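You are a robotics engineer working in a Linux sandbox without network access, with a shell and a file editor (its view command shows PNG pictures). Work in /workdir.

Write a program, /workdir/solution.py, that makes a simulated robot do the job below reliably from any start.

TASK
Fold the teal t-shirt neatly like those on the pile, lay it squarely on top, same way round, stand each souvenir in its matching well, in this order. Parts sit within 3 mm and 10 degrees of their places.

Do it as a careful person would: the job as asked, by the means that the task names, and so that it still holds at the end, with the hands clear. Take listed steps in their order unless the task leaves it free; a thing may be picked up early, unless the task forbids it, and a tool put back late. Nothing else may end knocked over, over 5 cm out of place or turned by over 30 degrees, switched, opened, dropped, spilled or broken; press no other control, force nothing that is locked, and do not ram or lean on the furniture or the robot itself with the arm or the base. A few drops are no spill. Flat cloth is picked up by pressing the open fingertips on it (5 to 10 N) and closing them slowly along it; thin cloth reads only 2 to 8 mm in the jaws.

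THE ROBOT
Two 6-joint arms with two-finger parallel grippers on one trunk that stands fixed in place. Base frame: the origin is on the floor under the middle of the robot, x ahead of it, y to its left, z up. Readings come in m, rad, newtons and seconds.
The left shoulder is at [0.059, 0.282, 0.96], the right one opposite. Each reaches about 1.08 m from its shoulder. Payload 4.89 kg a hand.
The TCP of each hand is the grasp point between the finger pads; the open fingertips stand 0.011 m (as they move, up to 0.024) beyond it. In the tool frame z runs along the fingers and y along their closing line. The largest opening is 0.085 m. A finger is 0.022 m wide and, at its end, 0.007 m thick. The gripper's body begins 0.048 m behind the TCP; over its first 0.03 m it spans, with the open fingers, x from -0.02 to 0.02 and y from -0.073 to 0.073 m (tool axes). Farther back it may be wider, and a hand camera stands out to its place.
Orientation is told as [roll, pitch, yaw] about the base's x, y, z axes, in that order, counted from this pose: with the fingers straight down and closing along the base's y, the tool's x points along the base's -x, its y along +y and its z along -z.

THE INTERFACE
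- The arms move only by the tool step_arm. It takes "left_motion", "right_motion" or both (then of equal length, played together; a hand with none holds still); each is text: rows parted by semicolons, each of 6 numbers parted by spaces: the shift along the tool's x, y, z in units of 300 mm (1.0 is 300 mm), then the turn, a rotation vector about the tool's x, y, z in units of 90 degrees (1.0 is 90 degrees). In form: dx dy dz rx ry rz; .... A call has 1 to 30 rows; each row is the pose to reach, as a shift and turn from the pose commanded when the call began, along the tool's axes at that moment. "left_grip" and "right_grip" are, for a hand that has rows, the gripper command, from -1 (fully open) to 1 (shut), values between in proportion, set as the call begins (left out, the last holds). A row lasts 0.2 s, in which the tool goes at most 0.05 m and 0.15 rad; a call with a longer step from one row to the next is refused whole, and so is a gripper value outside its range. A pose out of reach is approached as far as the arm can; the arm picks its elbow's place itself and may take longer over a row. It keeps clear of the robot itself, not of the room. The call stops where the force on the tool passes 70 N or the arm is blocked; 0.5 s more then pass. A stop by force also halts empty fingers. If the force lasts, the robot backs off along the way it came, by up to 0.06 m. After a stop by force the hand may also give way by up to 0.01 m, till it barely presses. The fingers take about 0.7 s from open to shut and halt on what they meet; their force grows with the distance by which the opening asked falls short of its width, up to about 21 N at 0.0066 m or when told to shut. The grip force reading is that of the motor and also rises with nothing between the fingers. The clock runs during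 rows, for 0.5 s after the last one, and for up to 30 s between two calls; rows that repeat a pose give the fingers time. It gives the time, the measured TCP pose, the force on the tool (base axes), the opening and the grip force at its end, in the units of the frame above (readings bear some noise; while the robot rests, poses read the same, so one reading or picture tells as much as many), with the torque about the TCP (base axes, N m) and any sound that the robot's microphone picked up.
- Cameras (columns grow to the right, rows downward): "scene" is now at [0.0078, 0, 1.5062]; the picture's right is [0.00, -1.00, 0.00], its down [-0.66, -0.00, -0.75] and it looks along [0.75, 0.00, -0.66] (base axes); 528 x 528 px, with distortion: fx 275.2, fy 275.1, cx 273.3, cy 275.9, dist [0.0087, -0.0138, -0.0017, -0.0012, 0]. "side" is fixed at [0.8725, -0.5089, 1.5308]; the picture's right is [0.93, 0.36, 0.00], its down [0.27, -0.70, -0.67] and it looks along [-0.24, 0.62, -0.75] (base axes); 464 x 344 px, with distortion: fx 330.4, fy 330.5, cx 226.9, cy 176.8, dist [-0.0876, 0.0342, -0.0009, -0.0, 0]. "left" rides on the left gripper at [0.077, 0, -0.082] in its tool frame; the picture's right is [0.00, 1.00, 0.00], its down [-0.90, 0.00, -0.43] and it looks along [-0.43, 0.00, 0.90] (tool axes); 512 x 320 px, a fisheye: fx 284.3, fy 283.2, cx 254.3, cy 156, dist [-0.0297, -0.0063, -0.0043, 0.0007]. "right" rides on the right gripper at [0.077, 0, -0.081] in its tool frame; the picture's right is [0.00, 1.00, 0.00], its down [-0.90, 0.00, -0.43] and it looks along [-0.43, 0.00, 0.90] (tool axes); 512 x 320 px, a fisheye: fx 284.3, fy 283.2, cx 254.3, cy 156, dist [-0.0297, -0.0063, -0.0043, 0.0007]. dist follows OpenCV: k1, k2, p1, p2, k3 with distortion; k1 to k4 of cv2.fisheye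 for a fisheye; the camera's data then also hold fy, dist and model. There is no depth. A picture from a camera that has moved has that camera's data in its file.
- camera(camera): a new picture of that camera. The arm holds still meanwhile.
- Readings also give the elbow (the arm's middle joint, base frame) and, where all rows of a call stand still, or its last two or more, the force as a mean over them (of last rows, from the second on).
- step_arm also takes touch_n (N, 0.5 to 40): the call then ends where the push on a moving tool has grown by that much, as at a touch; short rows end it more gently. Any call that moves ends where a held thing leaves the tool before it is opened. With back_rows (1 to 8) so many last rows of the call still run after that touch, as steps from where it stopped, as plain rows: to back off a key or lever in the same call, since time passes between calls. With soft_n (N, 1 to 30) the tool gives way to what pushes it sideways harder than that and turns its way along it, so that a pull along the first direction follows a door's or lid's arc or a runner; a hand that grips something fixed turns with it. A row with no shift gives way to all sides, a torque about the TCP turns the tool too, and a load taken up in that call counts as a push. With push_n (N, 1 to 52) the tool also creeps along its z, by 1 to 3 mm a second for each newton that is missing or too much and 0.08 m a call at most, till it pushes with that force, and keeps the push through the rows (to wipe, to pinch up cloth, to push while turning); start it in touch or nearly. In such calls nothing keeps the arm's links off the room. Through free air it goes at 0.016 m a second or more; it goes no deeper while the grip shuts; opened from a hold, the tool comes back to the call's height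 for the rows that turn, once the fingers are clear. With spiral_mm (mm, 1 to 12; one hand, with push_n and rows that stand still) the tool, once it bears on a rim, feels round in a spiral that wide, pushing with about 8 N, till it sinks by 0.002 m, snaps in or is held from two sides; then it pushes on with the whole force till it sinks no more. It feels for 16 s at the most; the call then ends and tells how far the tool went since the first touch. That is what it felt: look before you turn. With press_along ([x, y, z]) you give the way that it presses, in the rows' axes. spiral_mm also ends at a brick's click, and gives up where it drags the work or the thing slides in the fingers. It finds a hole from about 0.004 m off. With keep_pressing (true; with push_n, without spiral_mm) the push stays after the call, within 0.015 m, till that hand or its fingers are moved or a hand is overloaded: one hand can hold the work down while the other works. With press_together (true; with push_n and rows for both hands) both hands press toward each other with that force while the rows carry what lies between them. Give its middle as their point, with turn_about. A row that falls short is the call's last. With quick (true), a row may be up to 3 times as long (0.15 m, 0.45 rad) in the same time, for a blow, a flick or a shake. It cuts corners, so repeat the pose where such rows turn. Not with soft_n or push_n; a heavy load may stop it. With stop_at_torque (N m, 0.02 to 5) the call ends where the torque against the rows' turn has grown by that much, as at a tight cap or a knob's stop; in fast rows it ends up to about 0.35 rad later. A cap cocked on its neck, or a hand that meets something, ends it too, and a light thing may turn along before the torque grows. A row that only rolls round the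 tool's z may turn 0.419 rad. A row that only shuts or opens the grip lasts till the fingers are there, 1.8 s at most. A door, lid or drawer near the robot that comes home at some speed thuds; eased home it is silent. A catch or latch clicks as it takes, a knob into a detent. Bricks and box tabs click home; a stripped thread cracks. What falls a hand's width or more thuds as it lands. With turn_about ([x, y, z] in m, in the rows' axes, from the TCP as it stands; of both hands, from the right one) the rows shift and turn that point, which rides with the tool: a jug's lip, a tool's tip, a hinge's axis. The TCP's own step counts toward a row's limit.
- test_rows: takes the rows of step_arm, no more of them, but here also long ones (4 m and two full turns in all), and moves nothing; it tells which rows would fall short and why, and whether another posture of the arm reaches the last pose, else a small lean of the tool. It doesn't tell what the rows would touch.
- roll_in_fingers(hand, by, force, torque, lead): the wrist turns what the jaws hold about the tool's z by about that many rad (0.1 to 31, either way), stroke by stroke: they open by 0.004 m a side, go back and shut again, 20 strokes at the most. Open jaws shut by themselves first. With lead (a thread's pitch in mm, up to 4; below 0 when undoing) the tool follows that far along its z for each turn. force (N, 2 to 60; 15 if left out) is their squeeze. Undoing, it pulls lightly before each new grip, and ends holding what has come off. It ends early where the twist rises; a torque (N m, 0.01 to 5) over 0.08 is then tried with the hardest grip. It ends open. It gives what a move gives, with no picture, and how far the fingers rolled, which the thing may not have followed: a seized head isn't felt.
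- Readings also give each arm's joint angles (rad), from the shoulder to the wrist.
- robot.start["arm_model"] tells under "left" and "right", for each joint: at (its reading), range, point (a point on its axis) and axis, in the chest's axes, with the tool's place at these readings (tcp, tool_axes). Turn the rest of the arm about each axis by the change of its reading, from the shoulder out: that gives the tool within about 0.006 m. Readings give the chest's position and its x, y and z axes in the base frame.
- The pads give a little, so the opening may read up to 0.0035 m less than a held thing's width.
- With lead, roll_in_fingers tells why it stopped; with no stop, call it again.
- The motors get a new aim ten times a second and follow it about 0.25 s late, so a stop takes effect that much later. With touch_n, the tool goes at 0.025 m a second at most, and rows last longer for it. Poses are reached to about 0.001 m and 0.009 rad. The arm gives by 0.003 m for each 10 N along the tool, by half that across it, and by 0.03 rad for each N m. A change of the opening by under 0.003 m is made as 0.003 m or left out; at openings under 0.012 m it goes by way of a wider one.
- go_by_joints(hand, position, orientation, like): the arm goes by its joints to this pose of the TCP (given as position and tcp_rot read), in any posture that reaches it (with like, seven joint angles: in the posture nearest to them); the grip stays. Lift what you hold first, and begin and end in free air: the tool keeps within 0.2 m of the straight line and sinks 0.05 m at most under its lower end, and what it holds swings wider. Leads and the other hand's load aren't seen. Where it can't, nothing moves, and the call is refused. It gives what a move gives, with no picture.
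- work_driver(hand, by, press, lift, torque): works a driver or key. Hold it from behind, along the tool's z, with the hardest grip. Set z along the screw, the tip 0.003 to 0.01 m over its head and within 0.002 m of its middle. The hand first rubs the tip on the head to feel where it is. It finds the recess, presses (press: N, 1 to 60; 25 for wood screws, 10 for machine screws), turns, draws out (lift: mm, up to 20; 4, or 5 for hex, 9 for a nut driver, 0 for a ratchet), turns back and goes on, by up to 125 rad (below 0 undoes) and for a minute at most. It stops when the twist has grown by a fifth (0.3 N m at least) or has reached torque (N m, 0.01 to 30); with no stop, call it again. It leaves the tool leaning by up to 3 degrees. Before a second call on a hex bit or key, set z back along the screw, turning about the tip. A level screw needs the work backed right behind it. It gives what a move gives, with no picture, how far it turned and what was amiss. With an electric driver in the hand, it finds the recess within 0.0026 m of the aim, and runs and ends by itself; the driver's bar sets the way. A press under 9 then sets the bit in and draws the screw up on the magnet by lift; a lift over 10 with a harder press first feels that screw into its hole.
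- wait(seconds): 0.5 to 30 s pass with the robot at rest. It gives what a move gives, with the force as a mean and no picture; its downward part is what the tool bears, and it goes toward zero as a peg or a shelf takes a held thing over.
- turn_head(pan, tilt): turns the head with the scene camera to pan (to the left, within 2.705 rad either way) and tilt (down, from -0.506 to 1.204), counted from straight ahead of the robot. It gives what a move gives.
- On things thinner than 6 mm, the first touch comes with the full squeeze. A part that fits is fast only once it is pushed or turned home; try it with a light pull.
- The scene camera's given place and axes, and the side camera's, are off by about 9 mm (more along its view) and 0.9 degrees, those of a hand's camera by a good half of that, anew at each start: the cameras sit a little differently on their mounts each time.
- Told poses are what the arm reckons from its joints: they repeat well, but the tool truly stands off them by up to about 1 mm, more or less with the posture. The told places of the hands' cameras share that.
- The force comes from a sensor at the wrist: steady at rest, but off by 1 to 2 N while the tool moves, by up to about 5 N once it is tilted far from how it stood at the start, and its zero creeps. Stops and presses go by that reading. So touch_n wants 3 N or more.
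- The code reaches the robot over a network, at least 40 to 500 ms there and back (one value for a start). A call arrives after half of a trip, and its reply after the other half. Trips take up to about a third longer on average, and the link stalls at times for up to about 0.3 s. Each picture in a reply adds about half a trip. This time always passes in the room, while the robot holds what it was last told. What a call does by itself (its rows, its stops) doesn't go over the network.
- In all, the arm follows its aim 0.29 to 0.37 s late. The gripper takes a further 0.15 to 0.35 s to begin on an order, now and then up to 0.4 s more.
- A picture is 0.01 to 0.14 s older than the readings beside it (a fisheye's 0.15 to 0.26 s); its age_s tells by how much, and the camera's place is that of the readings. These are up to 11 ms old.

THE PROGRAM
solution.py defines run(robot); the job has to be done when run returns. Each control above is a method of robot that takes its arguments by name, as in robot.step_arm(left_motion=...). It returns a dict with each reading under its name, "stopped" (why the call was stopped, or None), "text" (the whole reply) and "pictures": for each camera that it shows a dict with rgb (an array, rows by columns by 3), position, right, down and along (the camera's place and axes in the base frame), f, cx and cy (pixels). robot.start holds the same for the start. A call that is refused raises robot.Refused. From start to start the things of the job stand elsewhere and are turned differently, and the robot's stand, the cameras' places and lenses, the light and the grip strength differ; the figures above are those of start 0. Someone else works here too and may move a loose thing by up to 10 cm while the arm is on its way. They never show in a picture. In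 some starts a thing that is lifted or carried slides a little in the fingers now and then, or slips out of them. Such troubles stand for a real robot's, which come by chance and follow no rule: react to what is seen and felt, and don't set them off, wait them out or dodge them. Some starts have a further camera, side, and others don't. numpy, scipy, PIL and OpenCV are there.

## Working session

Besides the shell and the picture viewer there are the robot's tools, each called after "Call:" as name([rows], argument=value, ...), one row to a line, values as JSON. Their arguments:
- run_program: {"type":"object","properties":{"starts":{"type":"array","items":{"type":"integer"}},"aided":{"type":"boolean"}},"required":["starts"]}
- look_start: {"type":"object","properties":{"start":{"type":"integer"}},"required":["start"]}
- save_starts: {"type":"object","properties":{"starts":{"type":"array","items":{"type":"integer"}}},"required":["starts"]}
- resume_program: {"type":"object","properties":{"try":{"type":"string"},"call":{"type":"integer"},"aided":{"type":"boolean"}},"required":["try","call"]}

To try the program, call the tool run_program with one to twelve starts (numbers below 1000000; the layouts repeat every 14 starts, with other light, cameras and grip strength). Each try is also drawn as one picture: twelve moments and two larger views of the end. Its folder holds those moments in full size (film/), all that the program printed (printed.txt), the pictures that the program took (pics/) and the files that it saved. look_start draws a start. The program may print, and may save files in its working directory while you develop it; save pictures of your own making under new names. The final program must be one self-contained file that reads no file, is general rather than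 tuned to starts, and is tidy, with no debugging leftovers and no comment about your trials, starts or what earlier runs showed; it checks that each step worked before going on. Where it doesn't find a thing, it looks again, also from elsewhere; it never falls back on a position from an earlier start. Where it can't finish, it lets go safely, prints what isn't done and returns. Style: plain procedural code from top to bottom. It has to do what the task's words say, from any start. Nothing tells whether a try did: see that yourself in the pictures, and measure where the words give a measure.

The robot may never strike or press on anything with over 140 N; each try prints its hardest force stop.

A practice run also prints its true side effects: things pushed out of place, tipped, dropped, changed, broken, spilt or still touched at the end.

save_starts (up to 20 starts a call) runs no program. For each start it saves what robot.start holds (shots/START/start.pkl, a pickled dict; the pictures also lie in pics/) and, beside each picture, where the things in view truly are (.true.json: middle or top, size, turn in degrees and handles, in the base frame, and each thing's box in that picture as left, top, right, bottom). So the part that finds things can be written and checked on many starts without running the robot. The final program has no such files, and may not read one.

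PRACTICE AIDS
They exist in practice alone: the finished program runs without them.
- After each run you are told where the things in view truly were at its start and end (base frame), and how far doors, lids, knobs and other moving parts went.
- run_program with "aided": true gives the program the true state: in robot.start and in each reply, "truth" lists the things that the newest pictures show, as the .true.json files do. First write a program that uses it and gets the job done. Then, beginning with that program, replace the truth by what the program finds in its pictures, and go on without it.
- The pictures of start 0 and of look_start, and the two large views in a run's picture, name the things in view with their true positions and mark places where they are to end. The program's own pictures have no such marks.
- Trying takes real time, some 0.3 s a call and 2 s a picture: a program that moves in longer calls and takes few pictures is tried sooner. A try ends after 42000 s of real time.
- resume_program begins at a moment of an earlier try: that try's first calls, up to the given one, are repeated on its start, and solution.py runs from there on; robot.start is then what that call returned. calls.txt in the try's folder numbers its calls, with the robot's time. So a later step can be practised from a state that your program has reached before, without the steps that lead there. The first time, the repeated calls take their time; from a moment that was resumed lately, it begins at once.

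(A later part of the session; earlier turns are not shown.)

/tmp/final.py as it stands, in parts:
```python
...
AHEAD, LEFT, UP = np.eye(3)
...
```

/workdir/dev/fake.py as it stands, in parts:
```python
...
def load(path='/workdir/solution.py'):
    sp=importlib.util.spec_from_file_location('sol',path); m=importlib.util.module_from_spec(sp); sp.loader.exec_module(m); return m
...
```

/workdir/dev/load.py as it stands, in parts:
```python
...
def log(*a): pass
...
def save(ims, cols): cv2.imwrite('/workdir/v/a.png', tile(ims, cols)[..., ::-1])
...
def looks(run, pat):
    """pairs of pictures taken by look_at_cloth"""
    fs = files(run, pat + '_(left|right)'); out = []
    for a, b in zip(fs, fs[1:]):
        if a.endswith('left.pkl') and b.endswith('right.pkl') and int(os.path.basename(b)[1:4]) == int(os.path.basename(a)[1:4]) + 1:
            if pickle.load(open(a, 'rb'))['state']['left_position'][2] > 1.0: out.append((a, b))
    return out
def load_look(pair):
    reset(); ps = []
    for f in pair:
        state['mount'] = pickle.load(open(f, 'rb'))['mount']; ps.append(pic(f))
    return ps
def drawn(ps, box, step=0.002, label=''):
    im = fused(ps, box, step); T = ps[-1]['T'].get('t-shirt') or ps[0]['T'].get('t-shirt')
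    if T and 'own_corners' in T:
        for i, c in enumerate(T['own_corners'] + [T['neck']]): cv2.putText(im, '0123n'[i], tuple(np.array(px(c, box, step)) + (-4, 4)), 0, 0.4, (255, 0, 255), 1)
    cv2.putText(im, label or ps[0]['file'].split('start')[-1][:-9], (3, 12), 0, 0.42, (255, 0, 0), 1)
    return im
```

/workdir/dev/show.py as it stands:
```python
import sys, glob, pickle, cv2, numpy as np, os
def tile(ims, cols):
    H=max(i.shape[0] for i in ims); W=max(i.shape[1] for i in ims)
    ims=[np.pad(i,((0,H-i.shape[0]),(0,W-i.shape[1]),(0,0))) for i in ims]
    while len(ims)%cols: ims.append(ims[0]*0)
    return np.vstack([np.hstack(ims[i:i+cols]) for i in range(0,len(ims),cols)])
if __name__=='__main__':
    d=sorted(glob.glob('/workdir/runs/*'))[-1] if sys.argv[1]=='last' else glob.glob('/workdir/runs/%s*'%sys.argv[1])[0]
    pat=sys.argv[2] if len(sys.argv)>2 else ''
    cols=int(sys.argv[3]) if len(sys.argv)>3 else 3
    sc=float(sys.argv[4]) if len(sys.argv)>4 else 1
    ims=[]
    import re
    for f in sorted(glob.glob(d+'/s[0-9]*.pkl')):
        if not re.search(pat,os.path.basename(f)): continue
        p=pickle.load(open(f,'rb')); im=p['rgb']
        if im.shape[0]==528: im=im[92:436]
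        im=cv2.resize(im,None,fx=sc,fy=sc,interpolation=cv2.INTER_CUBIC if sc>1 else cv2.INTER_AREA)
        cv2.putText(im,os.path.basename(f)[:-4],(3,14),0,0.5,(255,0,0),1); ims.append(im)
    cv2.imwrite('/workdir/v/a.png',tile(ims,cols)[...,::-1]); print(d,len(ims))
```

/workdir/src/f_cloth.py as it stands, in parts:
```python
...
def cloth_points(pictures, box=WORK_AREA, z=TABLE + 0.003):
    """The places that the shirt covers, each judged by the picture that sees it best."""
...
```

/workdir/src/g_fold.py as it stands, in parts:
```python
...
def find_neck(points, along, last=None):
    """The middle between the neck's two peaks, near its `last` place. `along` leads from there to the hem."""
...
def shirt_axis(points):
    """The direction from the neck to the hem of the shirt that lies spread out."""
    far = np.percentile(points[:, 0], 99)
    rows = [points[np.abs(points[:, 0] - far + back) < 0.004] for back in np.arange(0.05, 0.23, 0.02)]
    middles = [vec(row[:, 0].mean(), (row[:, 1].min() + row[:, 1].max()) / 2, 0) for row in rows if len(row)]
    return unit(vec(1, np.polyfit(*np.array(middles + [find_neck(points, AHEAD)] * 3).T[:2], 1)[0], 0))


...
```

```bash
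cd /workdir && cat src/a_base.py
```

```text
"""Fold the teal t-shirt, lay it on the pile and stand the souvenirs in their wells.

The middle of the table is cleared first. The shirt is opened out by its corners, laid face down
and folded with both hands. The pile is slid within reach of both hands for the packet, then pile
and stand go back where they were and the souvenirs are set into their wells.
"""
from itertools import product

import cv2
import numpy as np
from scipy.ndimage import binary_fill_holes
from scipy.spatial.transform import Rotation

HANDS = ('left', 'right')
OTHER = {'left': 'right', 'right': 'left'}
SIDE = {'left': 1, 'right': -1}
AHEAD, LEFT, UP = np.eye(3)
FINGERS_DOWN = np.diag([-1.0, 1.0, -1.0])
WIDE = 0.085
TABLE = 0.74

# What is known so far: the last readings, the commanded poses and where the things are.
state = {}


class Setback(Exception):
    """A step did not work out."""


# ---------------------------------------------------------------- geometry

def vec(*values):
    return np.array(values, float)


def unit(v):
    return np.asarray(v, float) / max(np.linalg.norm(v), 1e-12)


def dist(a, b):
    """Distance as seen from above."""
    return float(np.hypot(a[0] - b[0], a[1] - b[1]))


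def level(p, z):
    """The place p at the height z."""
    return vec(p[0], p[1], z)


def heading(angle):
    """The level direction at this angle to the left of straight ahead."""
    return vec(np.cos(angle), np.sin(angle), 0)


def bearing(v):
    """The angle of a direction as seen from above."""
    return float(np.arctan2(v[1], v[0]))


def wrap(angle, period=2 * np.pi):
    return (angle + period / 2) % period - period / 2


def spin(rotvec):
    """The matrix of a rotation vector."""
    return Rotation.from_rotvec(np.asarray(rotvec, float)).as_matrix()


def angle_between(a, b):
    return Rotation.from_matrix(a.T @ b).magnitude()


def down(yaw=0.0, tilt=0.0, roll=0.0):
    """Tool axes with the fingers down, tilted toward the heading `yaw` and closing across it."""
    return Rotation.from_euler('xyz', [roll, -tilt, yaw]).as_matrix() @ FINGERS_DOWN


def blend(a, b, share):
    """The pose (position, axes) part of the way from a to b."""
    turn = Rotation.from_matrix(a[1].T @ b[1]).as_rotvec()
    return a[0] + (b[0] - a[0]) * share, a[1] @ spin(turn * share)


def tip_depth(gap):
    """How far the fingertips stand beyond the TCP."""
    return np.sqrt(0.0572 ** 2 - (gap / 2 - 0.0054) ** 2) - 0.0328


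def tips_at(point, axes, gap=0.0):
    """The tool pose that puts the fingertips at a point."""
    return np.asarray(point, float) - axes[:, 2] * tip_depth(gap), axes


# ---------------------------------------------------------------- reach

def arm_base(hand):
    return vec(0.06, 0.42 * SIDE[hand], 0.96)


def outward(hand, p):
    """The bearing of a place from the arm's base."""
    return bearing(np.asarray(p) - arm_base(hand))


def posture(hand, p, axes):
    """Stretch of the two long links, the three wrist angles and the height of the forearm's end, with the elbow up."""
    s, z = -SIDE[hand], axes[:, 2]
    wrist = np.asarray(p) - 0.242 * z - arm_base(hand)
    plane = bearing(wrist) - np.arcsin(np.clip(s * 0.134 / np.hypot(wrist[0], wrist[1]), -1, 1))
    u, v = heading(plane), heading(plane + np.pi / 2)
    link = unit(np.cross(z, v))
    x, y = (wrist - 0.1 * link) @ u, wrist[2] - 0.1 * link[2]
    stretch = np.hypot(x, y)
    elbow = np.arccos(np.clip((stretch ** 2 - 0.425 ** 2 - 0.392 ** 2) / (2 * 0.425 * 0.392), -1, 1))
    shoulder = np.arctan2(x, y) - np.arctan2(0.392 * np.sin(elbow), 0.425 + 0.392 * np.cos(elbow))
    pitch = shoulder + elbow + np.arctan2(link[2], link @ u)
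    roll = s * np.arctan2(np.cross(link, -axes[:, 0]) @ z, link @ -axes[:, 0])
    return stretch, pitch, np.arccos(np.clip(s * z @ v, -1, 1)), roll, y + arm_base(hand)[2]


def reachable(hand, p, axes, limit=0.806):
    """Whether the arm reaches a pose with its forearm clear of the table."""
    stretch, pitch, bend, roll, forearm = posture(hand, p, axes)
    joints_allow = -1.05 < pitch < 4.65 and 0.3 < bend < 2.84 and abs(roll) < 2.95
    return 0.2 < stretch < limit and joints_allow and forearm > TABLE + 0.11


def raised(hand, pose, z):
    """The pose lifted toward the height z as far as the arm reaches."""
    for height in np.arange(z, pose[0][2], -0.01):
        if posture(hand, level(pose[0], height), pose[1])[0] < 0.809:
            return level(pose[0], height), pose[1]
    return pose


def least_tilt(hand, tip, yaw, rise=0.04):
    """The least tilt toward the heading `yaw` with which the fingertips reach a place, or None."""
    for tilt in np.arange(0, 0.8, 0.04):
        if reachable(hand, *tips_at(tip + UP * rise, down(yaw, tilt))):
            return tilt
    return None


# ---------------------------------------------------------------- motion

def call(control, **arguments):
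    """Use one of the robot's controls and keep the readings."""
    reply = getattr(state['robot'], control)(**arguments)
    if 'left_position' in reply:
        state['reading'] = reply
    return reply


def measured(hand):
    """The pose that the hand reads."""
    roll, pitch, yaw = state['reading'][hand + '_tcp_rot']
    return np.array(state['reading'][hand + '_position']), down(yaw, -pitch, roll)


def opening(hand):
    return state['reading'][hand + '_grip_width']


def force(hand):
    return np.array(state['reading'][hand + '_force'])


def aim(hand):
    """The pose that the hand was last sent to."""
    return state['aim'][hand]


def play(paths, grips=None, **options):
    """One call of step_arm through the given poses. Tells whether it ran to its end."""
    for hand, path in paths.items():
        origin, axes = aim(hand)
        rows = [np.r_[axes.T @ (p - origin) / 0.3, Rotation.from_matrix(axes.T @ r).as_rotvec() / (np.pi / 2)]
                for p, r in path]
        options[hand + '_motion'] = ';'.join(' '.join('%.5f' % value for value in row) for row in rows)
        if grips and hand in grips:
            options[hand + '_grip'] = float(np.clip(1 - 2 * grips[hand] / WIDE, -1, 1))
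    reply = call('step_arm', **options)
    done = not reply['stopped'] and 'out of reach' not in reply['text']
    for hand, path in paths.items():
        kept = done and 'push_n' not in options and np.linalg.norm(measured(hand)[0] - path[-1][0]) < 0.02
        state['aim'][hand] = path[-1] if kept else measured(hand)
    check_reply(reply, paths, done)  #D
    return done


def move(ways, speed=0.2, turn=0.7, grips=None, settle=0, **options):
    """Move hands together through poses (hand -> pose or list of poses), in m/s and rad/s."""
    ways = {hand: way if isinstance(way, list) else [way] for hand, way in ways.items()}
    paths = {hand: [aim(hand)] for hand in ways}
    for goals in zip(*ways.values()):
        legs = [(paths[hand][-1], goal) for hand, goal in zip(ways, goals)]
        seconds = max(max(np.linalg.norm(b[0] - a[0]) / speed, angle_between(a[1], b[1]) / turn) for a, b in legs)
        rows = int(np.ceil(seconds / 0.2 - 1e-4))
        for hand, (a, b) in zip(ways, legs):
            paths[hand] += [blend(a, b, (k + 1) / rows) for k in range(rows)]
    paths = {hand: (path[1:] or path) + path[-1:] * settle for hand, path in paths.items()}
    if speed > 0.24 or turn > 0.74:
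        options['quick'] = True
    for first in range(0, len(next(iter(paths.values()))), 30):
        if not play({hand: path[first:first + 30] for hand, path in paths.items()}, grips, **options):
            return False
        grips = None
    return True


def grip(grips, rows=3):
    """Set the openings (hand -> m) while the arms hold still."""
    return play({hand: [aim(hand)] * rows for hand in grips}, grips)


def travel(goals, height=0.86, grips=None, speed=0.35, settle=0):
    """Take hands to poses by going up, across and down, never rolling a wrist through its stop."""
    ways = {}
    for hand, goal in goals.items():
        start, end = raised(hand, aim(hand), height), raised(hand, goal, height)
        middle = blend(start, end, 0.5)
        rolls = [posture(hand, *blend(start, end, s))[3] for s in np.linspace(0, 1, 12)]
        if np.abs(np.diff(rolls)).max() > 2.0:
            middle = middle[0], middle[1] @ spin(UP * np.pi)
        ways[hand] = [start, within_reach(hand, middle), end, goal]
    done = move(ways, speed, 1.3, grips, settle)
    if settle:
        # At rest in free air the reading is the commanded pose; this drops what presses and stops have left over.
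        for hand in goals: log('drift', hand, (measured(hand)[0] - aim(hand)[0]) * 1000, angle_between(measured(hand)[1], aim(hand)[1])) if np.linalg.norm(measured(hand)[0] - aim(hand)[0]) > 0.0015 else 0  #D
        state['aim'].update({hand: measured(hand) for hand in goals})
    return done


def within_reach(hand, pose):
    """The pose drawn back toward the arm's base until the arm reaches it."""
    p, axes = pose
    while posture(hand, p, axes)[0] > 0.81 and dist(p, arm_base(hand)) > 0.5:
        p = p - heading(outward(hand, p)) * 0.01
    return p, axes


def rest_pose(hand):
    return vec(0.55, 0.42 * SIDE[hand], 1.03), down()
```

Call:
run_program(starts=[78,79,80,81,82,83,84,85,86,87,88,89], aided=true)

```text
start 78: the program ran to its end; ended at 481 s after 261 calls; force stops 0; side effects: none; picture: runs/034_start78/film.png
truly, at the start (base frame, m): teal t-shirt middle [0.85, -0.216, 0.766], its own corners (two of the hem, then the upper outer ends) [[0.805, -0.255, 0.746], [0.815, -0.202, 0.742], [0.87, -0.245, 0.741], [0.803, -0.078, 0.747]], the middle of its top edge [0.876, -0.167, 0.742], 20% lying open; souvenir stand middle [0.823, 0.086, 0.747], turned -4.0 degrees; white souvenir pawn middle [0.82, 0.266, 0.762], turned 59.0 degrees; yellow souvenir cube middle [0.883, 0.304, 0.752], turned 54.0 degrees; red souvenir house middle [0.711, 0.308, 0.758], turned -83.0 degrees; purple souvenir tower middle [0.64, 0.168, 0.767], turned 102.0 degrees; orange souvenir vase middle [0.636, 0.23, 0.763], turned 82.0 degrees
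truly, at the end (base frame, m): teal t-shirt middle [0.885, -0.032, 0.745], its own corners (two of the hem, then the upper outer ends) [[0.666, 0.154, 0.746], [0.651, -0.179, 0.744], [0.965, -0.305, 0.746], [1.008, 0.221, 0.748]], the middle of its top edge [0.896, -0.037, 0.746], 72% lying open; souvenir stand middle [0.929, 0.355, 0.747], turned -4.0 degrees; white souvenir pawn middle [0.794, 0.345, 0.762], turned 59.0 degrees; yellow souvenir cube middle [0.658, 0.375, 0.752], turned 54.0 degrees; red souvenir house middle [0.711, 0.308, 0.758], turned -83.0 degrees; purple souvenir tower middle [0.673, 0.436, 0.767], turned 91.0 degrees; orange souvenir vase middle [0.733, 0.376, 0.763], turned 82.0 degrees
slip left
rope 2 the shirt slipped out
END spread Done('time')
t 480.3

start 79: the program ran to its end; ended at 442 s after 263 calls; force stops 0; side effects: none; picture: runs/034_start79/film.png
truly, at the start (base frame, m): teal t-shirt middle [0.826, -0.127, 0.766], its own corners (two of the hem, then the upper outer ends) [[0.766, -0.125, 0.746], [0.81, -0.094, 0.742], [0.821, -0.162, 0.741], [0.886, 0.006, 0.747]], the middle of its top edge [0.879, -0.109, 0.742], 20% lying open; souvenir stand middle [0.845, 0.183, 0.747], turned -108.0 degrees; white souvenir pawn middle [0.733, 0.337, 0.762], turned -16.0 degrees; yellow souvenir cube middle [0.638, 0.005, 0.752], turned -35.0 degrees; red souvenir house middle [0.721, 0.276, 0.758], turned -120.0 degrees; purple souvenir tower middle [0.63, 0.242, 0.767], turned 35.0 degrees; orange souvenir vase middle [0.826, 0.339, 0.763], turned -170.0 degrees
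truly, at the end (base frame, m): teal t-shirt middle [0.864, -0.005, 0.745], its own corners (two of the hem, then the upper outer ends) [[0.979, -0.294, 0.742], [0.778, -0.064, 0.742], [1.003, 0.251, 0.758], [0.638, -0.114, 0.743]], the middle of its top edge [0.757, 0.146, 0.742], 65% lying open; souvenir stand middle [0.93, 0.354, 0.747], turned -108.0 degrees; white souvenir pawn middle [0.733, 0.337, 0.762], turned -16.0 degrees; yellow souvenir cube middle [0.656, 0.344, 0.752], turned -34.0 degrees; red souvenir house middle [0.655, 0.464, 0.758], turned -119.0 degrees; purple souvenir tower middle [0.67, 0.403, 0.767], turned 33.0 degrees; orange souvenir vase middle [0.73, 0.403, 0.763], turned -170.0 degrees; folded teal t-shirt middle [0.854, -0.488, 0.771], turned -58.0 degrees
slip left
rope 2 the shirt slipped out
END spread Done('time')
t 441.8

start 80: the program ran to its end; ended at 474 s after 266 calls; force stops 0; side effects: none; picture: runs/034_start80/film.png
truly, at the start (base frame, m): teal t-shirt middle [0.825, -0.372, 0.766], its own corners (two of the hem, then the upper outer ends) [[0.767, -0.389, 0.746], [0.799, -0.345, 0.742], [0.83, -0.407, 0.741], [0.841, -0.227, 0.747]], the middle of its top edge [0.869, -0.339, 0.742], 20% lying open; souvenir stand middle [0.869, 0.124, 0.747], turned 100.0 degrees; white souvenir pawn middle [0.857, -0.002, 0.762], turned -74.0 degrees; yellow souvenir cube middle [0.611, -0.056, 0.752], turned 96.0 degrees; red souvenir house middle [0.747, 0.219, 0.758], turned 76.0 degrees; purple souvenir tower middle [0.666, 0.046, 0.767], turned 58.0 degrees; orange souvenir vase middle [0.637, 0.136, 0.763], turned 144.0 degrees; folded teal t-shirt middle [0.874, -0.619, 0.771], turned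 -78.0 degrees
truly, at the end (base frame, m): teal t-shirt middle [0.895, 0.017, 0.745], its own corners (two of the hem, then the upper outer ends) [[0.966, -0.262, 0.758], [0.719, -0.188, 0.744], [0.732, 0.169, 0.741], [0.846, 0.07, 0.746]], the middle of its top edge [0.956, 0.233, 0.746], 72% lying open; souvenir stand middle [0.93, 0.356, 0.747], turned 100.0 degrees; white souvenir pawn middle [0.715, 0.405, 0.762], turned -75.0 degrees; yellow souvenir cube middle [0.715, 0.345, 0.752], turned 93.0 degrees; red souvenir house middle [0.656, 0.345, 0.758], turned 75.0 degrees; purple souvenir tower middle [0.655, 0.42, 0.767], turned 61.0 degrees; orange souvenir vase middle [0.775, 0.344, 0.763], turned 145.0 degrees
slip right
rope 2 the shirt slipped out
END spread Done('time')
t 473.2

start 81: the program ran to its end; ended at 379 s after 226 calls; force stops 0; side effects: none; picture: runs/034_start81/film.png
truly, at the start (base frame, m): teal t-shirt middle [0.748, -0.418, 0.766], its own corners (two of the hem, then the upper outer ends) [[0.689, -0.425, 0.746], [0.727, -0.387, 0.742], [0.749, -0.453, 0.741], [0.787, -0.277, 0.747]], the middle of its top edge [0.798, -0.392, 0.742], 21% lying open; souvenir stand middle [0.858, -0.077, 0.747], turned 115.0 degrees; white souvenir pawn middle [0.664, 0.009, 0.762], turned -45.0 degrees; yellow souvenir cube middle [1.024, 0.005, 0.752], turned -155.0 degrees; red souvenir house middle [0.732, -0.113, 0.758], turned -95.0 degrees; purple souvenir tower middle [0.612, -0.113, 0.767], turned -46.0 degrees; orange souvenir vase middle [0.806, 0.099, 0.763], turned 23.0 degrees
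truly, at the end (base frame, m): teal t-shirt middle [0.885, -0.05, 0.745], its own corners (two of the hem, then the upper outer ends) [[0.658, 0.133, 0.742], [0.643, -0.215, 0.746], [0.974, -0.275, 0.746], [0.998, 0.209, 0.753]], the middle of its top edge [0.932, -0.063, 0.746], 78% lying open; souvenir stand middle [0.93, 0.354, 0.747], turned 115.0 degrees; white souvenir pawn middle [0.715, 0.39, 0.762], turned -44.0 degrees; yellow souvenir cube middle [0.805, 0.388, 0.752], turned -99.0 degrees; red souvenir house middle [0.655, 0.345, 0.758], turned -94.0 degrees; purple souvenir tower middle [0.776, 0.345, 0.767], turned -36.0 degrees; orange souvenir vase middle [0.715, 0.329, 0.763], turned 22.0 degrees
slip left
rope 2 the shirt slipped out
recovered after 50 s
t 378.1

start 82: the program ran to its end; ended at 491 s after 260 calls; force stops 0; side effects: none; picture: runs/034_start82/film.png
truly, at the start (base frame, m): teal t-shirt middle [0.767, -0.253, 0.766], its own corners (two of the hem, then the upper outer ends) [[0.714, -0.283, 0.746], [0.735, -0.233, 0.742], [0.78, -0.285, 0.741], [0.748, -0.108, 0.747]], the middle of its top edge [0.802, -0.21, 0.742], 20% lying open; souvenir stand middle [0.92, 0.2, 0.747], turned -39.0 degrees; white souvenir pawn middle [0.876, 0.046, 0.762], turned -68.0 degrees; yellow souvenir cube middle [0.681, 0.136, 0.752], turned -98.0 degrees; red souvenir house middle [0.647, 0.21, 0.758], turned -144.0 degrees; purple souvenir tower middle [0.702, 0.182, 0.767], turned -83.0 degrees; orange souvenir vase middle [0.755, 0.185, 0.763], turned 159.0 degrees
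truly, at the end (base frame, m): teal t-shirt middle [0.91, 0.017, 0.746], its own corners (two of the hem, then the upper outer ends) [[0.991, -0.283, 0.743], [0.799, -0.14, 0.742], [0.837, 0.21, 0.741], [0.771, 0.005, 0.744]], the middle of its top edge [0.958, 0.224, 0.748], 58% lying open; souvenir stand middle [0.929, 0.355, 0.747], turned -39.0 degrees; white souvenir pawn middle [0.73, 0.346, 0.762], turned -69.0 degrees; yellow souvenir cube middle [0.79, 0.345, 0.752], turned -97.0 degrees; red souvenir house middle [0.654, 0.345, 0.758], turned -142.0 degrees; purple souvenir tower middle [0.655, 0.42, 0.767], turned -78.0 degrees; orange souvenir vase middle [0.729, 0.405, 0.763], turned 159.0 degrees
slip right
rope 2 the shirt slipped out
END spread Done('time')
t 489.6

start 83: the program ran to its end; ended at 386 s after 231 calls; force stops 0; side effects: none; picture: runs/034_start83/film.png
truly, at the start (base frame, m): teal t-shirt middle [0.72, -0.195, 0.766], its own corners (two of the hem, then the upper outer ends) [[0.668, -0.224, 0.746], [0.689, -0.175, 0.742], [0.734, -0.228, 0.741], [0.703, -0.05, 0.747]], the middle of its top edge [0.756, -0.153, 0.742], 20% lying open; souvenir stand middle [0.918, 0.205, 0.747], turned 13.0 degrees; white souvenir pawn middle [0.794, 0.245, 0.762], turned 153.0 degrees; yellow souvenir cube middle [0.721, 0.106, 0.752], turned 10.0 degrees; red souvenir house middle [0.714, 0.003, 0.758], turned -34.0 degrees; purple souvenir tower middle [0.788, 0.05, 0.767], turned -107.0 degrees; orange souvenir vase middle [0.707, 0.22, 0.763], turned 45.0 degrees
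truly, at the end (base frame, m): teal t-shirt middle [0.875, -0.002, 0.745], its own corners (two of the hem, then the upper outer ends) [[0.652, 0.178, 0.742], [0.637, -0.142, 0.742], [0.95, -0.278, 0.756], [0.992, 0.257, 0.748]], the middle of its top edge [0.898, -0.009, 0.746], 74% lying open; souvenir stand middle [0.928, 0.357, 0.747], turned 14.0 degrees; white souvenir pawn middle [0.733, 0.406, 0.762], turned 153.0 degrees; yellow souvenir cube middle [0.673, 0.465, 0.752], turned 3.0 degrees; red souvenir house middle [0.658, 0.406, 0.758], turned -32.0 degrees; purple souvenir tower middle [0.659, 0.346, 0.767], turned -104.0 degrees; orange souvenir vase middle [0.733, 0.346, 0.763], turned 45.0 degrees
slip left
rope 2 the shirt slipped out
recovered after 85 s
t 385.4

start 84: the program ran to its end; ended at 483 s after 262 calls; force stops 0; side effects: none; picture: runs/034_start84/film.png
truly, at the start (base frame, m): teal t-shirt middle [0.744, -0.255, 0.766], its own corners (two of the hem, then the upper outer ends) [[0.692, -0.284, 0.746], [0.713, -0.235, 0.742], [0.758, -0.288, 0.741], [0.727, -0.11, 0.747]], the middle of its top edge [0.78, -0.213, 0.742], 20% lying open; souvenir stand middle [0.896, 0.136, 0.747], turned -163.0 degrees; white souvenir pawn middle [0.691, 0.142, 0.762], turned -91.0 degrees; yellow souvenir cube middle [0.836, 0.264, 0.752], turned 6.0 degrees; red souvenir house middle [0.809, 0.013, 0.758], turned -1.0 degrees; purple souvenir tower middle [0.677, 0.294, 0.767], turned 101.0 degrees; orange souvenir vase middle [0.708, -0.007, 0.763], turned 61.0 degrees; folded teal t-shirt middle [0.893, -0.502, 0.771], turned -120.0 degrees; folded teal t-shirt middle [0.898, -0.509, 0.75], turned -122.0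 degrees
truly, at the end (base frame, m): teal t-shirt middle [0.782, -0.041, 0.757], its own corners (two of the hem, then the upper outer ends) [[0.838, -0.299, 0.752], [0.839, -0.024, 0.787], [0.742, 0.065, 0.741], [0.832, -0.018, 0.741]], the middle of its top edge [0.722, 0.119, 0.766], 30% lying open; souvenir stand middle [0.931, 0.356, 0.747], turned -163.0 degrees; white souvenir pawn middle [0.733, 0.405, 0.762], turned -90.0 degrees; yellow souvenir cube middle [0.659, 0.405, 0.752], turned 1.0 degrees; red souvenir house middle [0.659, 0.345, 0.758], turned 0.0 degrees; purple souvenir tower middle [0.677, 0.294, 0.767], turned 101.0 degrees; orange souvenir vase middle [0.731, 0.34, 0.763], turned 53.0 degrees
hem 2 cannot pinch the shirt
slip right
rope 2 the shirt slipped out
spread 2 cannot pinch the shirt
END rope Done('time')
t 482.2

start 85: the program ran to its end; ended at 482 s after 269 calls; force stops 0; side effects: none; picture: runs/034_start85/film.png
truly, at the start (base frame, m): teal t-shirt middle [0.861, -0.228, 0.766], its own corners (two of the hem, then the upper outer ends) [[0.818, -0.27, 0.746], [0.825, -0.217, 0.742], [0.882, -0.255, 0.741], [0.804, -0.094, 0.747]], the middle of its top edge [0.883, -0.177, 0.742], 20% lying open; souvenir stand middle [0.885, 0.235, 0.747], turned -54.0 degrees; white souvenir pawn middle [0.821, 0.095, 0.762], turned 174.0 degrees; yellow souvenir cube middle [0.729, 0.234, 0.752], turned 75.0 degrees; red souvenir house middle [1.028, -0.001, 0.758], turned 112.0 degrees; purple souvenir tower middle [0.764, -0.145, 0.767], turned 67.0 degrees; orange souvenir vase middle [0.749, -0.033, 0.763], turned 11.0 degrees
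truly, at the end (base frame, m): teal t-shirt middle [0.835, 0.022, 0.753], its own corners (two of the hem, then the upper outer ends) [[0.718, -0.213, 0.749], [0.831, -0.123, 0.776], [0.796, 0.262, 0.758], [0.833, -0.107, 0.741]], the middle of its top edge [0.8, 0.124, 0.742], 32% lying open; souvenir stand middle [0.93, 0.354, 0.747], turned -54.0 degrees; white souvenir pawn middle [0.766, 0.401, 0.762], turned 173.0 degrees; yellow souvenir cube middle [0.705, 0.341, 0.752], turned 75.0 degrees; red souvenir house middle [0.705, 0.402, 0.758], turned 152.0 degrees; purple souvenir tower middle [0.706, 0.463, 0.767], turned 69.0 degrees; orange souvenir vase middle [0.791, 0.399, 0.763], turned 32.0 degrees
hem 2 cannot pinch the shirt
slip right
rope 2 the shirt slipped out
END spread Done('time')
t 481.0

start 86: the program ran to its end; ended at 427 s after 219 calls; force stops 0; side effects: none; picture: runs/034_start86/film.png
truly, at the start (base frame, m): teal t-shirt middle [0.873, -0.325, 0.766], its own corners (two of the hem, then the upper outer ends) [[0.825, -0.36, 0.746], [0.84, -0.308, 0.742], [0.891, -0.355, 0.741], [0.838, -0.183, 0.747]], the middle of its top edge [0.904, -0.278, 0.742], 20% lying open; souvenir stand middle [0.934, 0.164, 0.747], turned -143.0 degrees; white souvenir pawn middle [0.77, -0.024, 0.762], turned -117.0 degrees; yellow souvenir cube middle [0.857, -0.127, 0.752], turned 142.0 degrees; red souvenir house middle [0.676, 0.246, 0.758], turned -102.0 degrees; purple souvenir tower middle [0.791, 0.022, 0.767], turned -4.0 degrees; orange souvenir vase middle [0.773, 0.111, 0.763], turned -160.0 degrees
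truly, at the end (base frame, m): teal t-shirt middle [0.887, 0.005, 0.745], its own corners (two of the hem, then the upper outer ends) [[0.651, 0.17, 0.742], [0.654, -0.151, 0.742], [0.984, -0.259, 0.757], [0.983, 0.238, 0.754]], the middle of its top edge [0.933, 0.015, 0.747], 77% lying open; souvenir stand middle [0.929, 0.355, 0.747], turned -142.0 degrees; white souvenir pawn middle [0.789, 0.345, 0.762], turned -117.0 degrees; yellow souvenir cube middle [0.67, 0.404, 0.752], turned 149.0 degrees; red souvenir house middle [0.655, 0.344, 0.758], turned -102.0 degrees; purple souvenir tower middle [0.745, 0.404, 0.767], turned -3.0 degrees; orange souvenir vase middle [0.73, 0.345, 0.763], turned -160.0 degrees
slip right
rope 2 the shirt slipped out
recovered after 61 s
t 425.6

start 87: the program ran to its end; ended at 482 s after 263 calls; force stops 0; side effects: none; picture: runs/034_start87/film.png
truly, at the start (base frame, m): teal t-shirt middle [0.753, -0.377, 0.766], its own corners (two of the hem, then the upper outer ends) [[0.693, -0.38, 0.746], [0.734, -0.345, 0.742], [0.75, -0.412, 0.741], [0.801, -0.239, 0.747]], the middle of its top edge [0.804, -0.355, 0.742], 20% lying open; souvenir stand middle [0.933, 0.16, 0.747], turned -130.0 degrees; white souvenir pawn middle [0.686, 0.164, 0.762], turned -30.0 degrees; yellow souvenir cube middle [0.819, -0.02, 0.752], turned 137.0 degrees; red souvenir house middle [0.707, 0.067, 0.758], turned -5.0 degrees; purple souvenir tower middle [0.745, 0.243, 0.767], turned 96.0 degrees; orange souvenir vase middle [0.723, -0.155, 0.763], turned -95.0 degrees; folded teal t-shirt middle [0.781, -0.614, 0.771], turned -82.0 degrees; folded teal t-shirt middle [0.795, -0.614, 0.75], turned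 -84.0 degrees
truly, at the end (base frame, m): teal t-shirt middle [0.867, -0.016, 0.745], its own corners (two of the hem, then the upper outer ends) [[0.969, -0.294, 0.754], [0.756, -0.053, 0.742], [0.987, 0.266, 0.751], [0.659, -0.149, 0.741]], the middle of its top edge [0.745, 0.124, 0.742], 64% lying open; souvenir stand middle [0.93, 0.355, 0.747], turned -129.0 degrees; white souvenir pawn middle [0.733, 0.39, 0.762], turned -30.0 degrees; yellow souvenir cube middle [0.718, 0.33, 0.752], turned 146.0 degrees; red souvenir house middle [0.658, 0.345, 0.758], turned -5.0 degrees; purple souvenir tower middle [0.658, 0.405, 0.767], turned 91.0 degrees; orange souvenir vase middle [0.793, 0.345, 0.763], turned -97.0 degrees
slip left
rope 2 the shirt slipped out
END spread Done('time')
t 481.3

start 88: the program ran to its end; ended at 467 s after 267 calls; force stops 0; side effects: none; picture: runs/034_start88/film.png
truly, at the start (base frame, m): teal t-shirt middle [0.742, -0.218, 0.766], its own corners (two of the hem, then the upper outer ends) [[0.685, -0.236, 0.746], [0.716, -0.192, 0.742], [0.748, -0.253, 0.741], [0.755, -0.073, 0.747]], the middle of its top edge [0.786, -0.184, 0.742], 20% lying open; souvenir stand middle [0.774, 0.062, 0.747], turned 11.0 degrees; white souvenir pawn middle [0.856, 0.294, 0.762], turned 96.0 degrees; yellow souvenir cube middle [0.687, 0.196, 0.752], turned -104.0 degrees; red souvenir house middle [0.925, 0.181, 0.758], turned -4.0 degrees; purple souvenir tower middle [0.923, -0.034, 0.767], turned -161.0 degrees; orange souvenir vase middle [0.614, 0.033, 0.763], turned 38.0 degrees
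truly, at the end (base frame, m): teal t-shirt middle [0.82, 0.058, 0.755], its own corners (two of the hem, then the upper outer ends) [[0.714, -0.184, 0.742], [0.866, -0.034, 0.774], [0.803, 0.249, 0.763], [0.791, -0.021, 0.741]], the middle of its top edge [0.744, 0.097, 0.742], 32% lying open; souvenir stand middle [0.931, 0.355, 0.747], turned 11.0 degrees; white souvenir pawn middle [0.731, 0.405, 0.762], turned 96.0 degrees; yellow souvenir cube middle [0.715, 0.345, 0.752], turned -104.0 degrees; red souvenir house middle [0.656, 0.346, 0.758], turned -2.0 degrees; purple souvenir tower middle [0.658, 0.403, 0.767], turned -154.0 degrees; orange souvenir vase middle [0.776, 0.346, 0.763], turned 41.0 degrees
slip right
rope 2 the shirt slipped out
END spread Done('time')
t 466.0

start 89: the program ran to its end; ended at 449 s after 258 calls; force stops 0; side effects: none; picture: runs/034_start89/film.png
truly, at the start (base frame, m): teal t-shirt middle [0.836, -0.254, 0.766], its own corners (two of the hem, then the upper outer ends) [[0.779, -0.273, 0.746], [0.809, -0.228, 0.742], [0.843, -0.288, 0.741], [0.846, -0.109, 0.747]], the middle of its top edge [0.879, -0.219, 0.742], 21% lying open; souvenir stand middle [0.927, 0.188, 0.747], turned -145.0 degrees; white souvenir pawn middle [0.689, 0.013, 0.762], turned -130.0 degrees; yellow souvenir cube middle [0.709, 0.223, 0.752], turned 115.0 degrees; red souvenir house middle [0.786, 0.151, 0.758], turned -64.0 degrees; purple souvenir tower middle [0.72, 0.13, 0.767], turned -17.0 degrees; orange souvenir vase middle [0.65, 0.092, 0.763], turned 89.0 degrees
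truly, at the end (base frame, m): teal t-shirt middle [0.838, 0.072, 0.758], its own corners (two of the hem, then the upper outer ends) [[0.807, -0.073, 0.757], [0.748, -0.146, 0.742], [0.78, 0.031, 0.748], [0.823, 0.243, 0.741]], the middle of its top edge [0.858, 0.121, 0.744], 29% lying open; souvenir stand middle [0.928, 0.355, 0.747], turned -145.0 degrees; white souvenir pawn middle [0.758, 0.389, 0.762], turned -130.0 degrees; yellow souvenir cube middle [0.698, 0.375, 0.752], turned 118.0 degrees; red souvenir house middle [0.651, 0.344, 0.758], turned -63.0 degrees; purple souvenir tower middle [0.652, 0.42, 0.767], turned -12.0 degrees; orange souvenir vase middle [0.743, 0.33, 0.763], turned 89.0 degrees
slip right
rope 2 the shirt slipped out
rope 2 the shirt slipped out
END spread Done('time')
t 448.7
```

```bash
cd /workdir && for s in 78 79 80 81 82 83 84 85 86 87 88 89; do echo "== $s"; grep -E "VARIANT|hem apart|spread\?|hem\?|TROUBLE|FORCED|tips " runs/034_start$s/log.txt | cut -c1-130; done | head -260; cat dev/t64.py; cat dev/load.py
```

```text
== 78
[152.6|853] tips 0.5192
[183.2|1649] hem? 0.3153 1.0544 0.0
[183.2|1649] VARIANT {'bite': 0.005, 'twist': 0.0, 'low': 0.013}
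[183.2|1649] hem apart 0.3153
[221.9|2641] spread? 0.462 0.1533 -0.212 0.2082
[221.9|2641] tips 0.4201
[255.2|4112] hem? 0.3252 1.0282 0.0
[255.2|4112] VARIANT {'bite': 0.001, 'twist': 1.7, 'low': 0.018}
[255.2|4112] hem apart 0.3252
[296.7|5633] spread? 0.4778 0.1541 -0.224 0.204
[296.7|5633] tips 0.428
[320.3|6778] FORCED SLIP left
[325.5|7000] TROUBLE Traceback (most recent call last):
[344.9|7474] tips 0.497
[378.6|8216] hem? 0.4722 0.7223 163.72
[378.6|8216] tips 0.4882
[409.4|8714] hem? 0.5347 0.7053 262.04
[409.4|8714] tips 0.5424
[446.6|9193] hem? 0.3483 1.0567 56.76
[446.6|9193] tips 0.5032
== 79
[123.6|789] tips 0.521
[157.1|1681] hem? 0.3242 1.0295 0.0
[157.1|1681] VARIANT {'bite': 0.001, 'twist': 0.0, 'low': 0.013}
[157.1|1681] hem apart 0.3242
[193.8|2624] spread? 0.4641 0.1569 -0.218 0.2141
[193.8|2624] tips 0.432
[219.9|3694] hem? 0.3275 1.0291 0.0
[219.9|3694] VARIANT {'bite': 0.005, 'twist': 1.7, 'low': 0.018}
[219.9|3694] hem apart 0.3275
[256.6|5165] spread? 0.4597 0.1531 -0.224 0.2161
[256.6|5165] tips 0.4401
[272.7|5992] FORCED SLIP left
[277.4|6205] TROUBLE Traceback (most recent call last):
[295.7|6845] tips 0.4731
[323.8|7618] hem? 0.3228 1.0231 0.0
[361.7|8199] tips 0.5253
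[397.2|8725] hem? 0.3418 1.0721 52.48
[397.2|8725] tips 0.5535
== 80
[156.7|805] tips 0.508
[193.1|1703] hem? 0.3299 1.0544 0.0
[193.1|1703] VARIANT {'bite': 0.005, 'twist': 1.7, 'low': 0.018}
[193.1|1703] hem apart 0.3299
[232.4|2716] spread? 0.4711 0.1546 -0.21 0.2041
[232.4|2716] tips 0.4141
[262.7|3894] hem? 0.328 1.06 0.0
[262.7|3894] VARIANT {'bite': 0.001, 'twist': 0.0, 'low': 0.013}
[262.7|3894] hem apart 0.328
[303.0|5189] spread? 0.4619 0.1547 -0.22 0.2026
[303.0|5189] tips 0.4221
[317.9|5766] FORCED SLIP right
[322.7|5976] TROUBLE Traceback (most recent call last):
[342.8|6618] tips 0.4974
[375.6|7650] hem? 0.3907 0.9099 1.16
[375.6|7650] tips 0.3947
[412.6|8286] tips 0.5125
[443.4|8725] hem? 0.2677 1.1166 76.28
[443.4|8725] tips 0.4865
== 81
[175.8|792] tips 0.5332
[208.2|1736] hem? 0.3323 1.032 0.0
[208.2|1736] VARIANT {'bite': 0.001, 'twist': 0.0, 'low': 0.013}
[208.2|1736] hem apart 0.3323
[245.3|2734] spread? 0.4714 0.1631 -0.2436 0.2088
[245.3|2734] tips 0.478
[272.5|3813] hem? 0.3282 1.0132 0.0
[272.5|3813] VARIANT {'bite': 0.005, 'twist': 1.7, 'low': 0.018}
[272.5|3813] hem apart 0.3282
[311.0|5254] spread? 0.4675 0.1544 -0.216 0.211
[311.0|5254] tips 0.4265
[328.0|6050] FORCED SLIP left
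[332.8|6247] TROUBLE Traceback (most recent call last):
[351.7|6863] tips 0.4853
[378.1|7619] hem? 0.3332 1.0211 0.0
== 82
[163.6|960] tips 0.5187
[195.3|1771] hem? 0.3298 1.0451 0.0
[195.3|1771] VARIANT {'bite': 0.001, 'twist': 1.7, 'low': 0.018}
[195.3|1771] hem apart 0.3298
[239.7|2969] spread? 0.4755 0.1554 -0.218 0.2007
[239.7|2969] tips 0.4183
[274.5|4583] hem? 0.33 1.0083 0.0
[274.5|4583] VARIANT {'bite': 0.005, 'twist': 0.0, 'low': 0.013}
[274.5|4583] hem apart 0.33
[313.8|6054] spread? 0.4645 0.1525 -0.22 0.2025
[313.8|6054] tips 0.4222
[329.3|6676] FORCED SLIP right
[334.2|6891] TROUBLE Traceback (most recent call last):
[353.6|7419] tips 0.4396
[386.8|8108] hem? 0.3187 1.032 0.0
[422.0|8526] tips 0.4394
[455.1|9018] hem? 0.2424 1.0179 69.08
[455.1|9018] tips 0.5222
== 83
[158.8|817] tips 0.5235
[188.0|1569] hem? 0.3359 1.0278 0.0
[188.0|1569] VARIANT {'bite': 0.005, 'twist': 1.7, 'low': 0.018}
[188.0|1569] hem apart 0.3359
[223.1|2419] spread? 0.489 0.1673 -0.236 0.2118
[223.1|2419] tips 0.448
[253.7|3697] hem? 0.3388 1.0539 0.0
[253.7|3697] VARIANT {'bite': 0.001, 'twist': 0.0, 'low': 0.013}
[253.7|3697] hem apart 0.3388
[286.1|4809] spread? 0.4653 0.158 -0.23 0.217
[286.1|4809] tips 0.4468
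[300.6|5458] FORCED SLIP left
[305.4|5684] TROUBLE Traceback (most recent call last):
[324.6|6322] tips 0.5146
[356.0|7382] hem? 0.2436 1.0165 70.0
[356.0|7382] tips 0.5157
[385.4|7817] hem? 0.3212 1.0008 0.0
== 84
[141.1|945] tips 0.5147
[174.2|1844] hem? 0.3264 1.0331 0.0
[174.2|1844] VARIANT {'bite': 0.001, 'twist': 0.0, 'low': 0.013}
[174.2|1844] hem apart 0.3264
[207.8|2731] spread? 0.4827 0.1591 -0.2418 0.2024
[207.8|2731] tips 0.47
[235.0|3841] hem? 0.3145 1.0641 0.0
[235.0|3841] VARIANT {'bite': 0.005, 'twist': 1.7, 'low': 0.018}
[235.0|3841] hem apart 0.3145
[246.2|3861] TROUBLE Traceback (most recent call last):
[282.6|4834] tips 0.4763
[306.1|6004] FORCED SLIP right
[311.3|6255] TROUBLE Traceback (most recent call last):
[330.9|6982] tips 0.4873
[364.2|7789] hem? 0.3678 0.976 4.2
[401.6|8299] tips 0.4501
[436.7|8857] hem? 0.3003 1.0763 75.88
[436.7|8857] tips 0.4759
[458.6|8940] TROUBLE Traceback (most recent call last):
== 85
[177.0|911] tips 0.5099
[204.4|1647] hem? 0.3314 1.0347 0.0
[204.4|1647] VARIANT {'bite': 0.001, 'twist': 0.0, 'low': 0.013}
[204.4|1647] hem apart 0.3314
[241.9|2650] spread? 0.4614 0.1578 -0.218 0.2167
[241.9|2650] tips 0.4342
[272.2|3963] hem? 0.3377 1.0226 0.0
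[272.2|3963] VARIANT {'bite': 0.005, 'twist': 1.7, 'low': 0.018}
[272.2|3963] hem apart 0.3377
[282.6|3985] TROUBLE Traceback (most recent call last):
[320.1|5046] tips 0.5253
[340.4|5959] FORCED SLIP right
[345.9|6168] TROUBLE Traceback (most recent call last):
[364.8|6737] tips 0.5063
[411.8|8046] hem? 0.2444 1.0223 88.76
[411.8|8046] tips 0.4241
[449.5|8697] hem? 0.3409 1.0368 0.0
== 86
[186.9|930] tips 0.5013
[221.7|1840] hem? 0.3234 1.0276 0.0
[221.7|1840] VARIANT {'bite': 0.005, 'twist': 1.7, 'low': 0.018}
[221.7|1840] hem apart 0.3234
[266.6|3150] spread? 0.4737 0.1542 -0.1999 0.2154
[266.6|3150] tips 0.4148
[302.0|4719] hem? 0.3164 1.0816 0.0
[302.0|4719] VARIANT {'bite': 0.001, 'twist': 0.0, 'low': 0.013}
[302.0|4719] hem apart 0.3164
[344.3|6264] spread? 0.4661 0.1541 -0.216 0.213
[344.3|6264] tips 0.4286
[364.9|7148] FORCED SLIP right
[370.6|7356] TROUBLE Traceback (most recent call last):
[390.7|7717] tips 0.4862
[425.6|8368] hem? 0.3235 1.0429 0.0
== 87
[152.3|769] tips 0.5288
[188.3|1714] hem? 0.3344 1.0302 0.0
[188.3|1714] VARIANT {'bite': 0.005, 'twist': 1.7, 'low': 0.018}
[188.3|1714] hem apart 0.3344
[228.9|2747] spread? 0.4818 0.1636 -0.224 0.2043
[228.9|2747] tips 0.4281
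[261.8|4284] hem? 0.3378 1.0531 0.0
[261.8|4284] VARIANT {'bite': 0.001, 'twist': 0.0, 'low': 0.013}
[261.8|4284] hem apart 0.3378
[299.6|5631] spread? 0.4708 0.1593 -0.228 0.2086
[299.6|5631] tips 0.4364
[318.2|6625] FORCED SLIP left
[323.1|6892] TROUBLE Traceback (most recent call last):
[341.9|7408] tips 0.4902
[376.1|8158] hem? 0.3233 1.0359 0.0
[414.1|8539] tips 0.5236
[445.0|8943] hem? 0.3429 1.0688 56.24
[445.0|8943] tips 0.5405
== 88
[151.0|760] tips 0.5206
[183.1|1742] hem? 0.3239 1.0203 0.0
[183.1|1742] VARIANT {'bite': 0.005, 'twist': 0.0, 'low': 0.013}
[183.1|1742] hem apart 0.3239
[221.7|2800] spread? 0.4653 0.156 -0.218 0.2021
[221.7|2800] tips 0.42
[248.6|3885] hem? 0.3337 0.9937 0.0
[248.6|3885] VARIANT {'bite': 0.001, 'twist': 1.7, 'low': 0.018}
[248.6|3885] hem apart 0.3337
[289.6|5421] spread? 0.4605 0.155 -0.22 0.208
[289.6|5421] tips 0.428
[308.4|6324] FORCED SLIP right
[313.2|6542] TROUBLE Traceback (most recent call last):
[332.0|7170] tips 0.4604
[365.9|8141] hem? 0.4673 0.6655 297.8
[365.9|8141] tips 0.4704
[399.4|8758] hem? 0.4329 0.8975 142.92
[399.4|8758] tips 0.506
[431.9|9172] hem? 0.3372 1.0366 0.0
== 89
[147.7|825] tips 0.5231
[180.2|1787] hem? 0.34 1.0239 0.0
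[180.2|1787] VARIANT {'bite': 0.001, 'twist': 1.7, 'low': 0.018}
[180.2|1787] hem apart 0.34
[217.9|2688] spread? 0.4872 0.1649 -0.214 0.2081
[217.9|2688] tips 0.422
[245.6|3835] hem? 0.3349 1.0711 0.0
[245.6|3835] VARIANT {'bite': 0.005, 'twist': 0.0, 'low': 0.013}
[245.6|3835] hem apart 0.3349
[282.2|5179] spread? 0.4638 0.1547 -0.218 0.2065
[282.2|5179] tips 0.4234
[299.9|6004] FORCED SLIP right
[304.4|6203] TROUBLE Traceback (most recent call last):
[309.4|6422] TROUBLE Traceback (most recent call last):
[342.7|7400] tips 0.4514
[378.7|8153] hem? 0.2333 1.0327 83.0
[378.7|8153] tips 0.4585
[414.6|8641] hem? 0.3102 1.0472 0.0
"""t64.py RUNS: the hem after the lay-down"""
exec(open('/workdir/dev/load.py').read())
ims=[]
for r in sys.argv[1].split(','):
  for d in sorted(glob.glob('/workdir/runs/'+r),key=lambda d:(d.split('_start')[0],int(d.split('start')[-1]))):
    run=os.path.basename(d); ls=looks(run,'sides')
    if not ls: continue
    ps=load_look(ls[0]); pts=cloth_points(ps); far=np.percentile(pts[:,0],99)
    along=shirt_axis(pts); neck=find_neck(pts,along); up=(pts-neck)@along
    mid=up[np.abs((pts-neck)@np.cross(UP,along))<0.05].max()
    ims.append(drawn(ps,(far-0.1,far+0.03,-0.21,0.17),0.00125,'%s len %.3f mid %.3f'%(run,up.max(),mid)))
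save(ims,5)
"""exec the src sections into one namespace for offline tests"""
import glob, pickle, os, sys, json, re, time
sys.path.insert(0, '/workdir/dev')
from show import tile
for f in sorted(glob.glob('/workdir/src/[a-y]_*.py')): exec(compile(open(f).read(), f, 'exec'))
exec(open('/workdir/dev/pinhole.py').read())
def log(*a): pass
def reset(): state.update(mount={}, table_colour={}, seated=[], due=[], heap=[])
def tool_of(st, h):
    r, p, y = st[h + '_tcp_rot']; return np.array(st[h + '_position']), down(y, -p, r)
def pic(f):
    p = pickle.load(open(f, 'rb')); cam = f[:-4].split('_')[-1]
    q = prepared(cam, dict(p), tool_of(p['state'], cam) if cam in HANDS else None); q['cam'] = cam; q['file'] = f
    q['T'] = {t['name'].split()[-1] if 'folded' not in t['name'] else 'pile': t for t in (p.get('truth') or [])[::-1]}
    return q
def files(run, pat): return [f for f in sorted(glob.glob('/workdir/runs/%s/s[0-9]*.pkl' % run)) if re.search(pat, os.path.basename(f))]
def save(ims, cols): cv2.imwrite('/workdir/v/a.png', tile(ims, cols)[..., ::-1])
np.set_printoptions(precision=4, suppress=True, linewidth=170)
reset()
def fused(ps, box, step=0.002, z=TABLE + 0.003):
    """colour top view from the best picture per place; x up, y left"""
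    best = out = None
    for p in ps:
        ch = [top_view(p, p['rgb'][..., c], box, step, z) for c in range(3)]; places = ch[0][1]
        im = np.stack([c[0] for c in ch], -1)
        w = top_view(p, ~own_fingers(p) * 1.0, box, step, z)[0] ** 4 / np.linalg.norm(places - p['position'], axis=-1)
        if best is None: best, out = w, im
        else: out = np.where((w > best)[..., None], im, out); best = np.maximum(best, w)
    return np.ascontiguousarray(np.clip(out[::-1, ::-1] * 1.15, 0, 255).astype(np.uint8))
def px(p, box, step=0.002): return int((box[3] - p[1]) / step), int((box[1] - p[0]) / step)
def looks(run, pat):
    """pairs of pictures taken by look_at_cloth"""
    fs = files(run, pat + '_(left|right)'); out = []
    for a, b in zip(fs, fs[1:]):
        if a.endswith('left.pkl') and b.endswith('right.pkl') and int(os.path.basename(b)[1:4]) == int(os.path.basename(a)[1:4]) + 1:
            if pickle.load(open(a, 'rb'))['state']['left_position'][2] > 1.0: out.append((a, b))
    return out
def load_look(pair):
    reset(); ps = []
    for f in pair:
        state['mount'] = pickle.load(open(f, 'rb'))['mount']; ps.append(pic(f))
    return ps
def drawn(ps, box, step=0.002, label=''):
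    im = fused(ps, box, step); T = ps[-1]['T'].get('t-shirt') or ps[0]['T'].get('t-shirt')
    if T and 'own_corners' in T:
        for i, c in enumerate(T['own_corners'] + [T['neck']]): cv2.putText(im, '0123n'[i], tuple(np.array(px(c, box, step)) + (-4, 4)), 0, 0.4, (255, 0, 255), 1)
    cv2.putText(im, label or ps[0]['file'].split('start')[-1][:-9], (3, 12), 0, 0.42, (255, 0, 0), 1)
    return im
```

```bash
cd /workdir && cat > dev/t70.py <<'E'
"""t70.py: hem after lay per variant"""
exec(open('/workdir/dev/load.py').read())
out={}
for d in sorted(glob.glob('/workdir/runs/034_*')):
    run=os.path.basename(d)
    Vs=[eval(l.split('VARIANT')[1]) for l in open(d+'/log.txt') if 'VARIANT' in l]
    for v,l in zip(Vs,looks(run,'sides')):
        ps=load_look(l); pts=cloth_points(ps); far=np.percentile(pts[:,0],99)
        along=shirt_axis(pts); neck=find_neck(pts,along); up=(pts-neck)@along
        mid=up[np.abs((pts-neck)@np.cross(UP,along))<0.05].max()
        out.setdefault((v['twist'],v['bite']),[]).append(drawn(ps,(far-0.13,far+0.03,-0.21,0.17),0.001,'%s tw%.1f b%.3f len %.3f mid %.3f'%(run[-2:],v['twist'],v['bite'],up.max(),mid)))
ims=[]
for k in sorted(out):
    ims+=out[k]+[np.zeros_like(out[k][0])]*(-len(out[k])%4)
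save(ims,4)
E
python3 dev/t70.py
```

```text
(no output)
```

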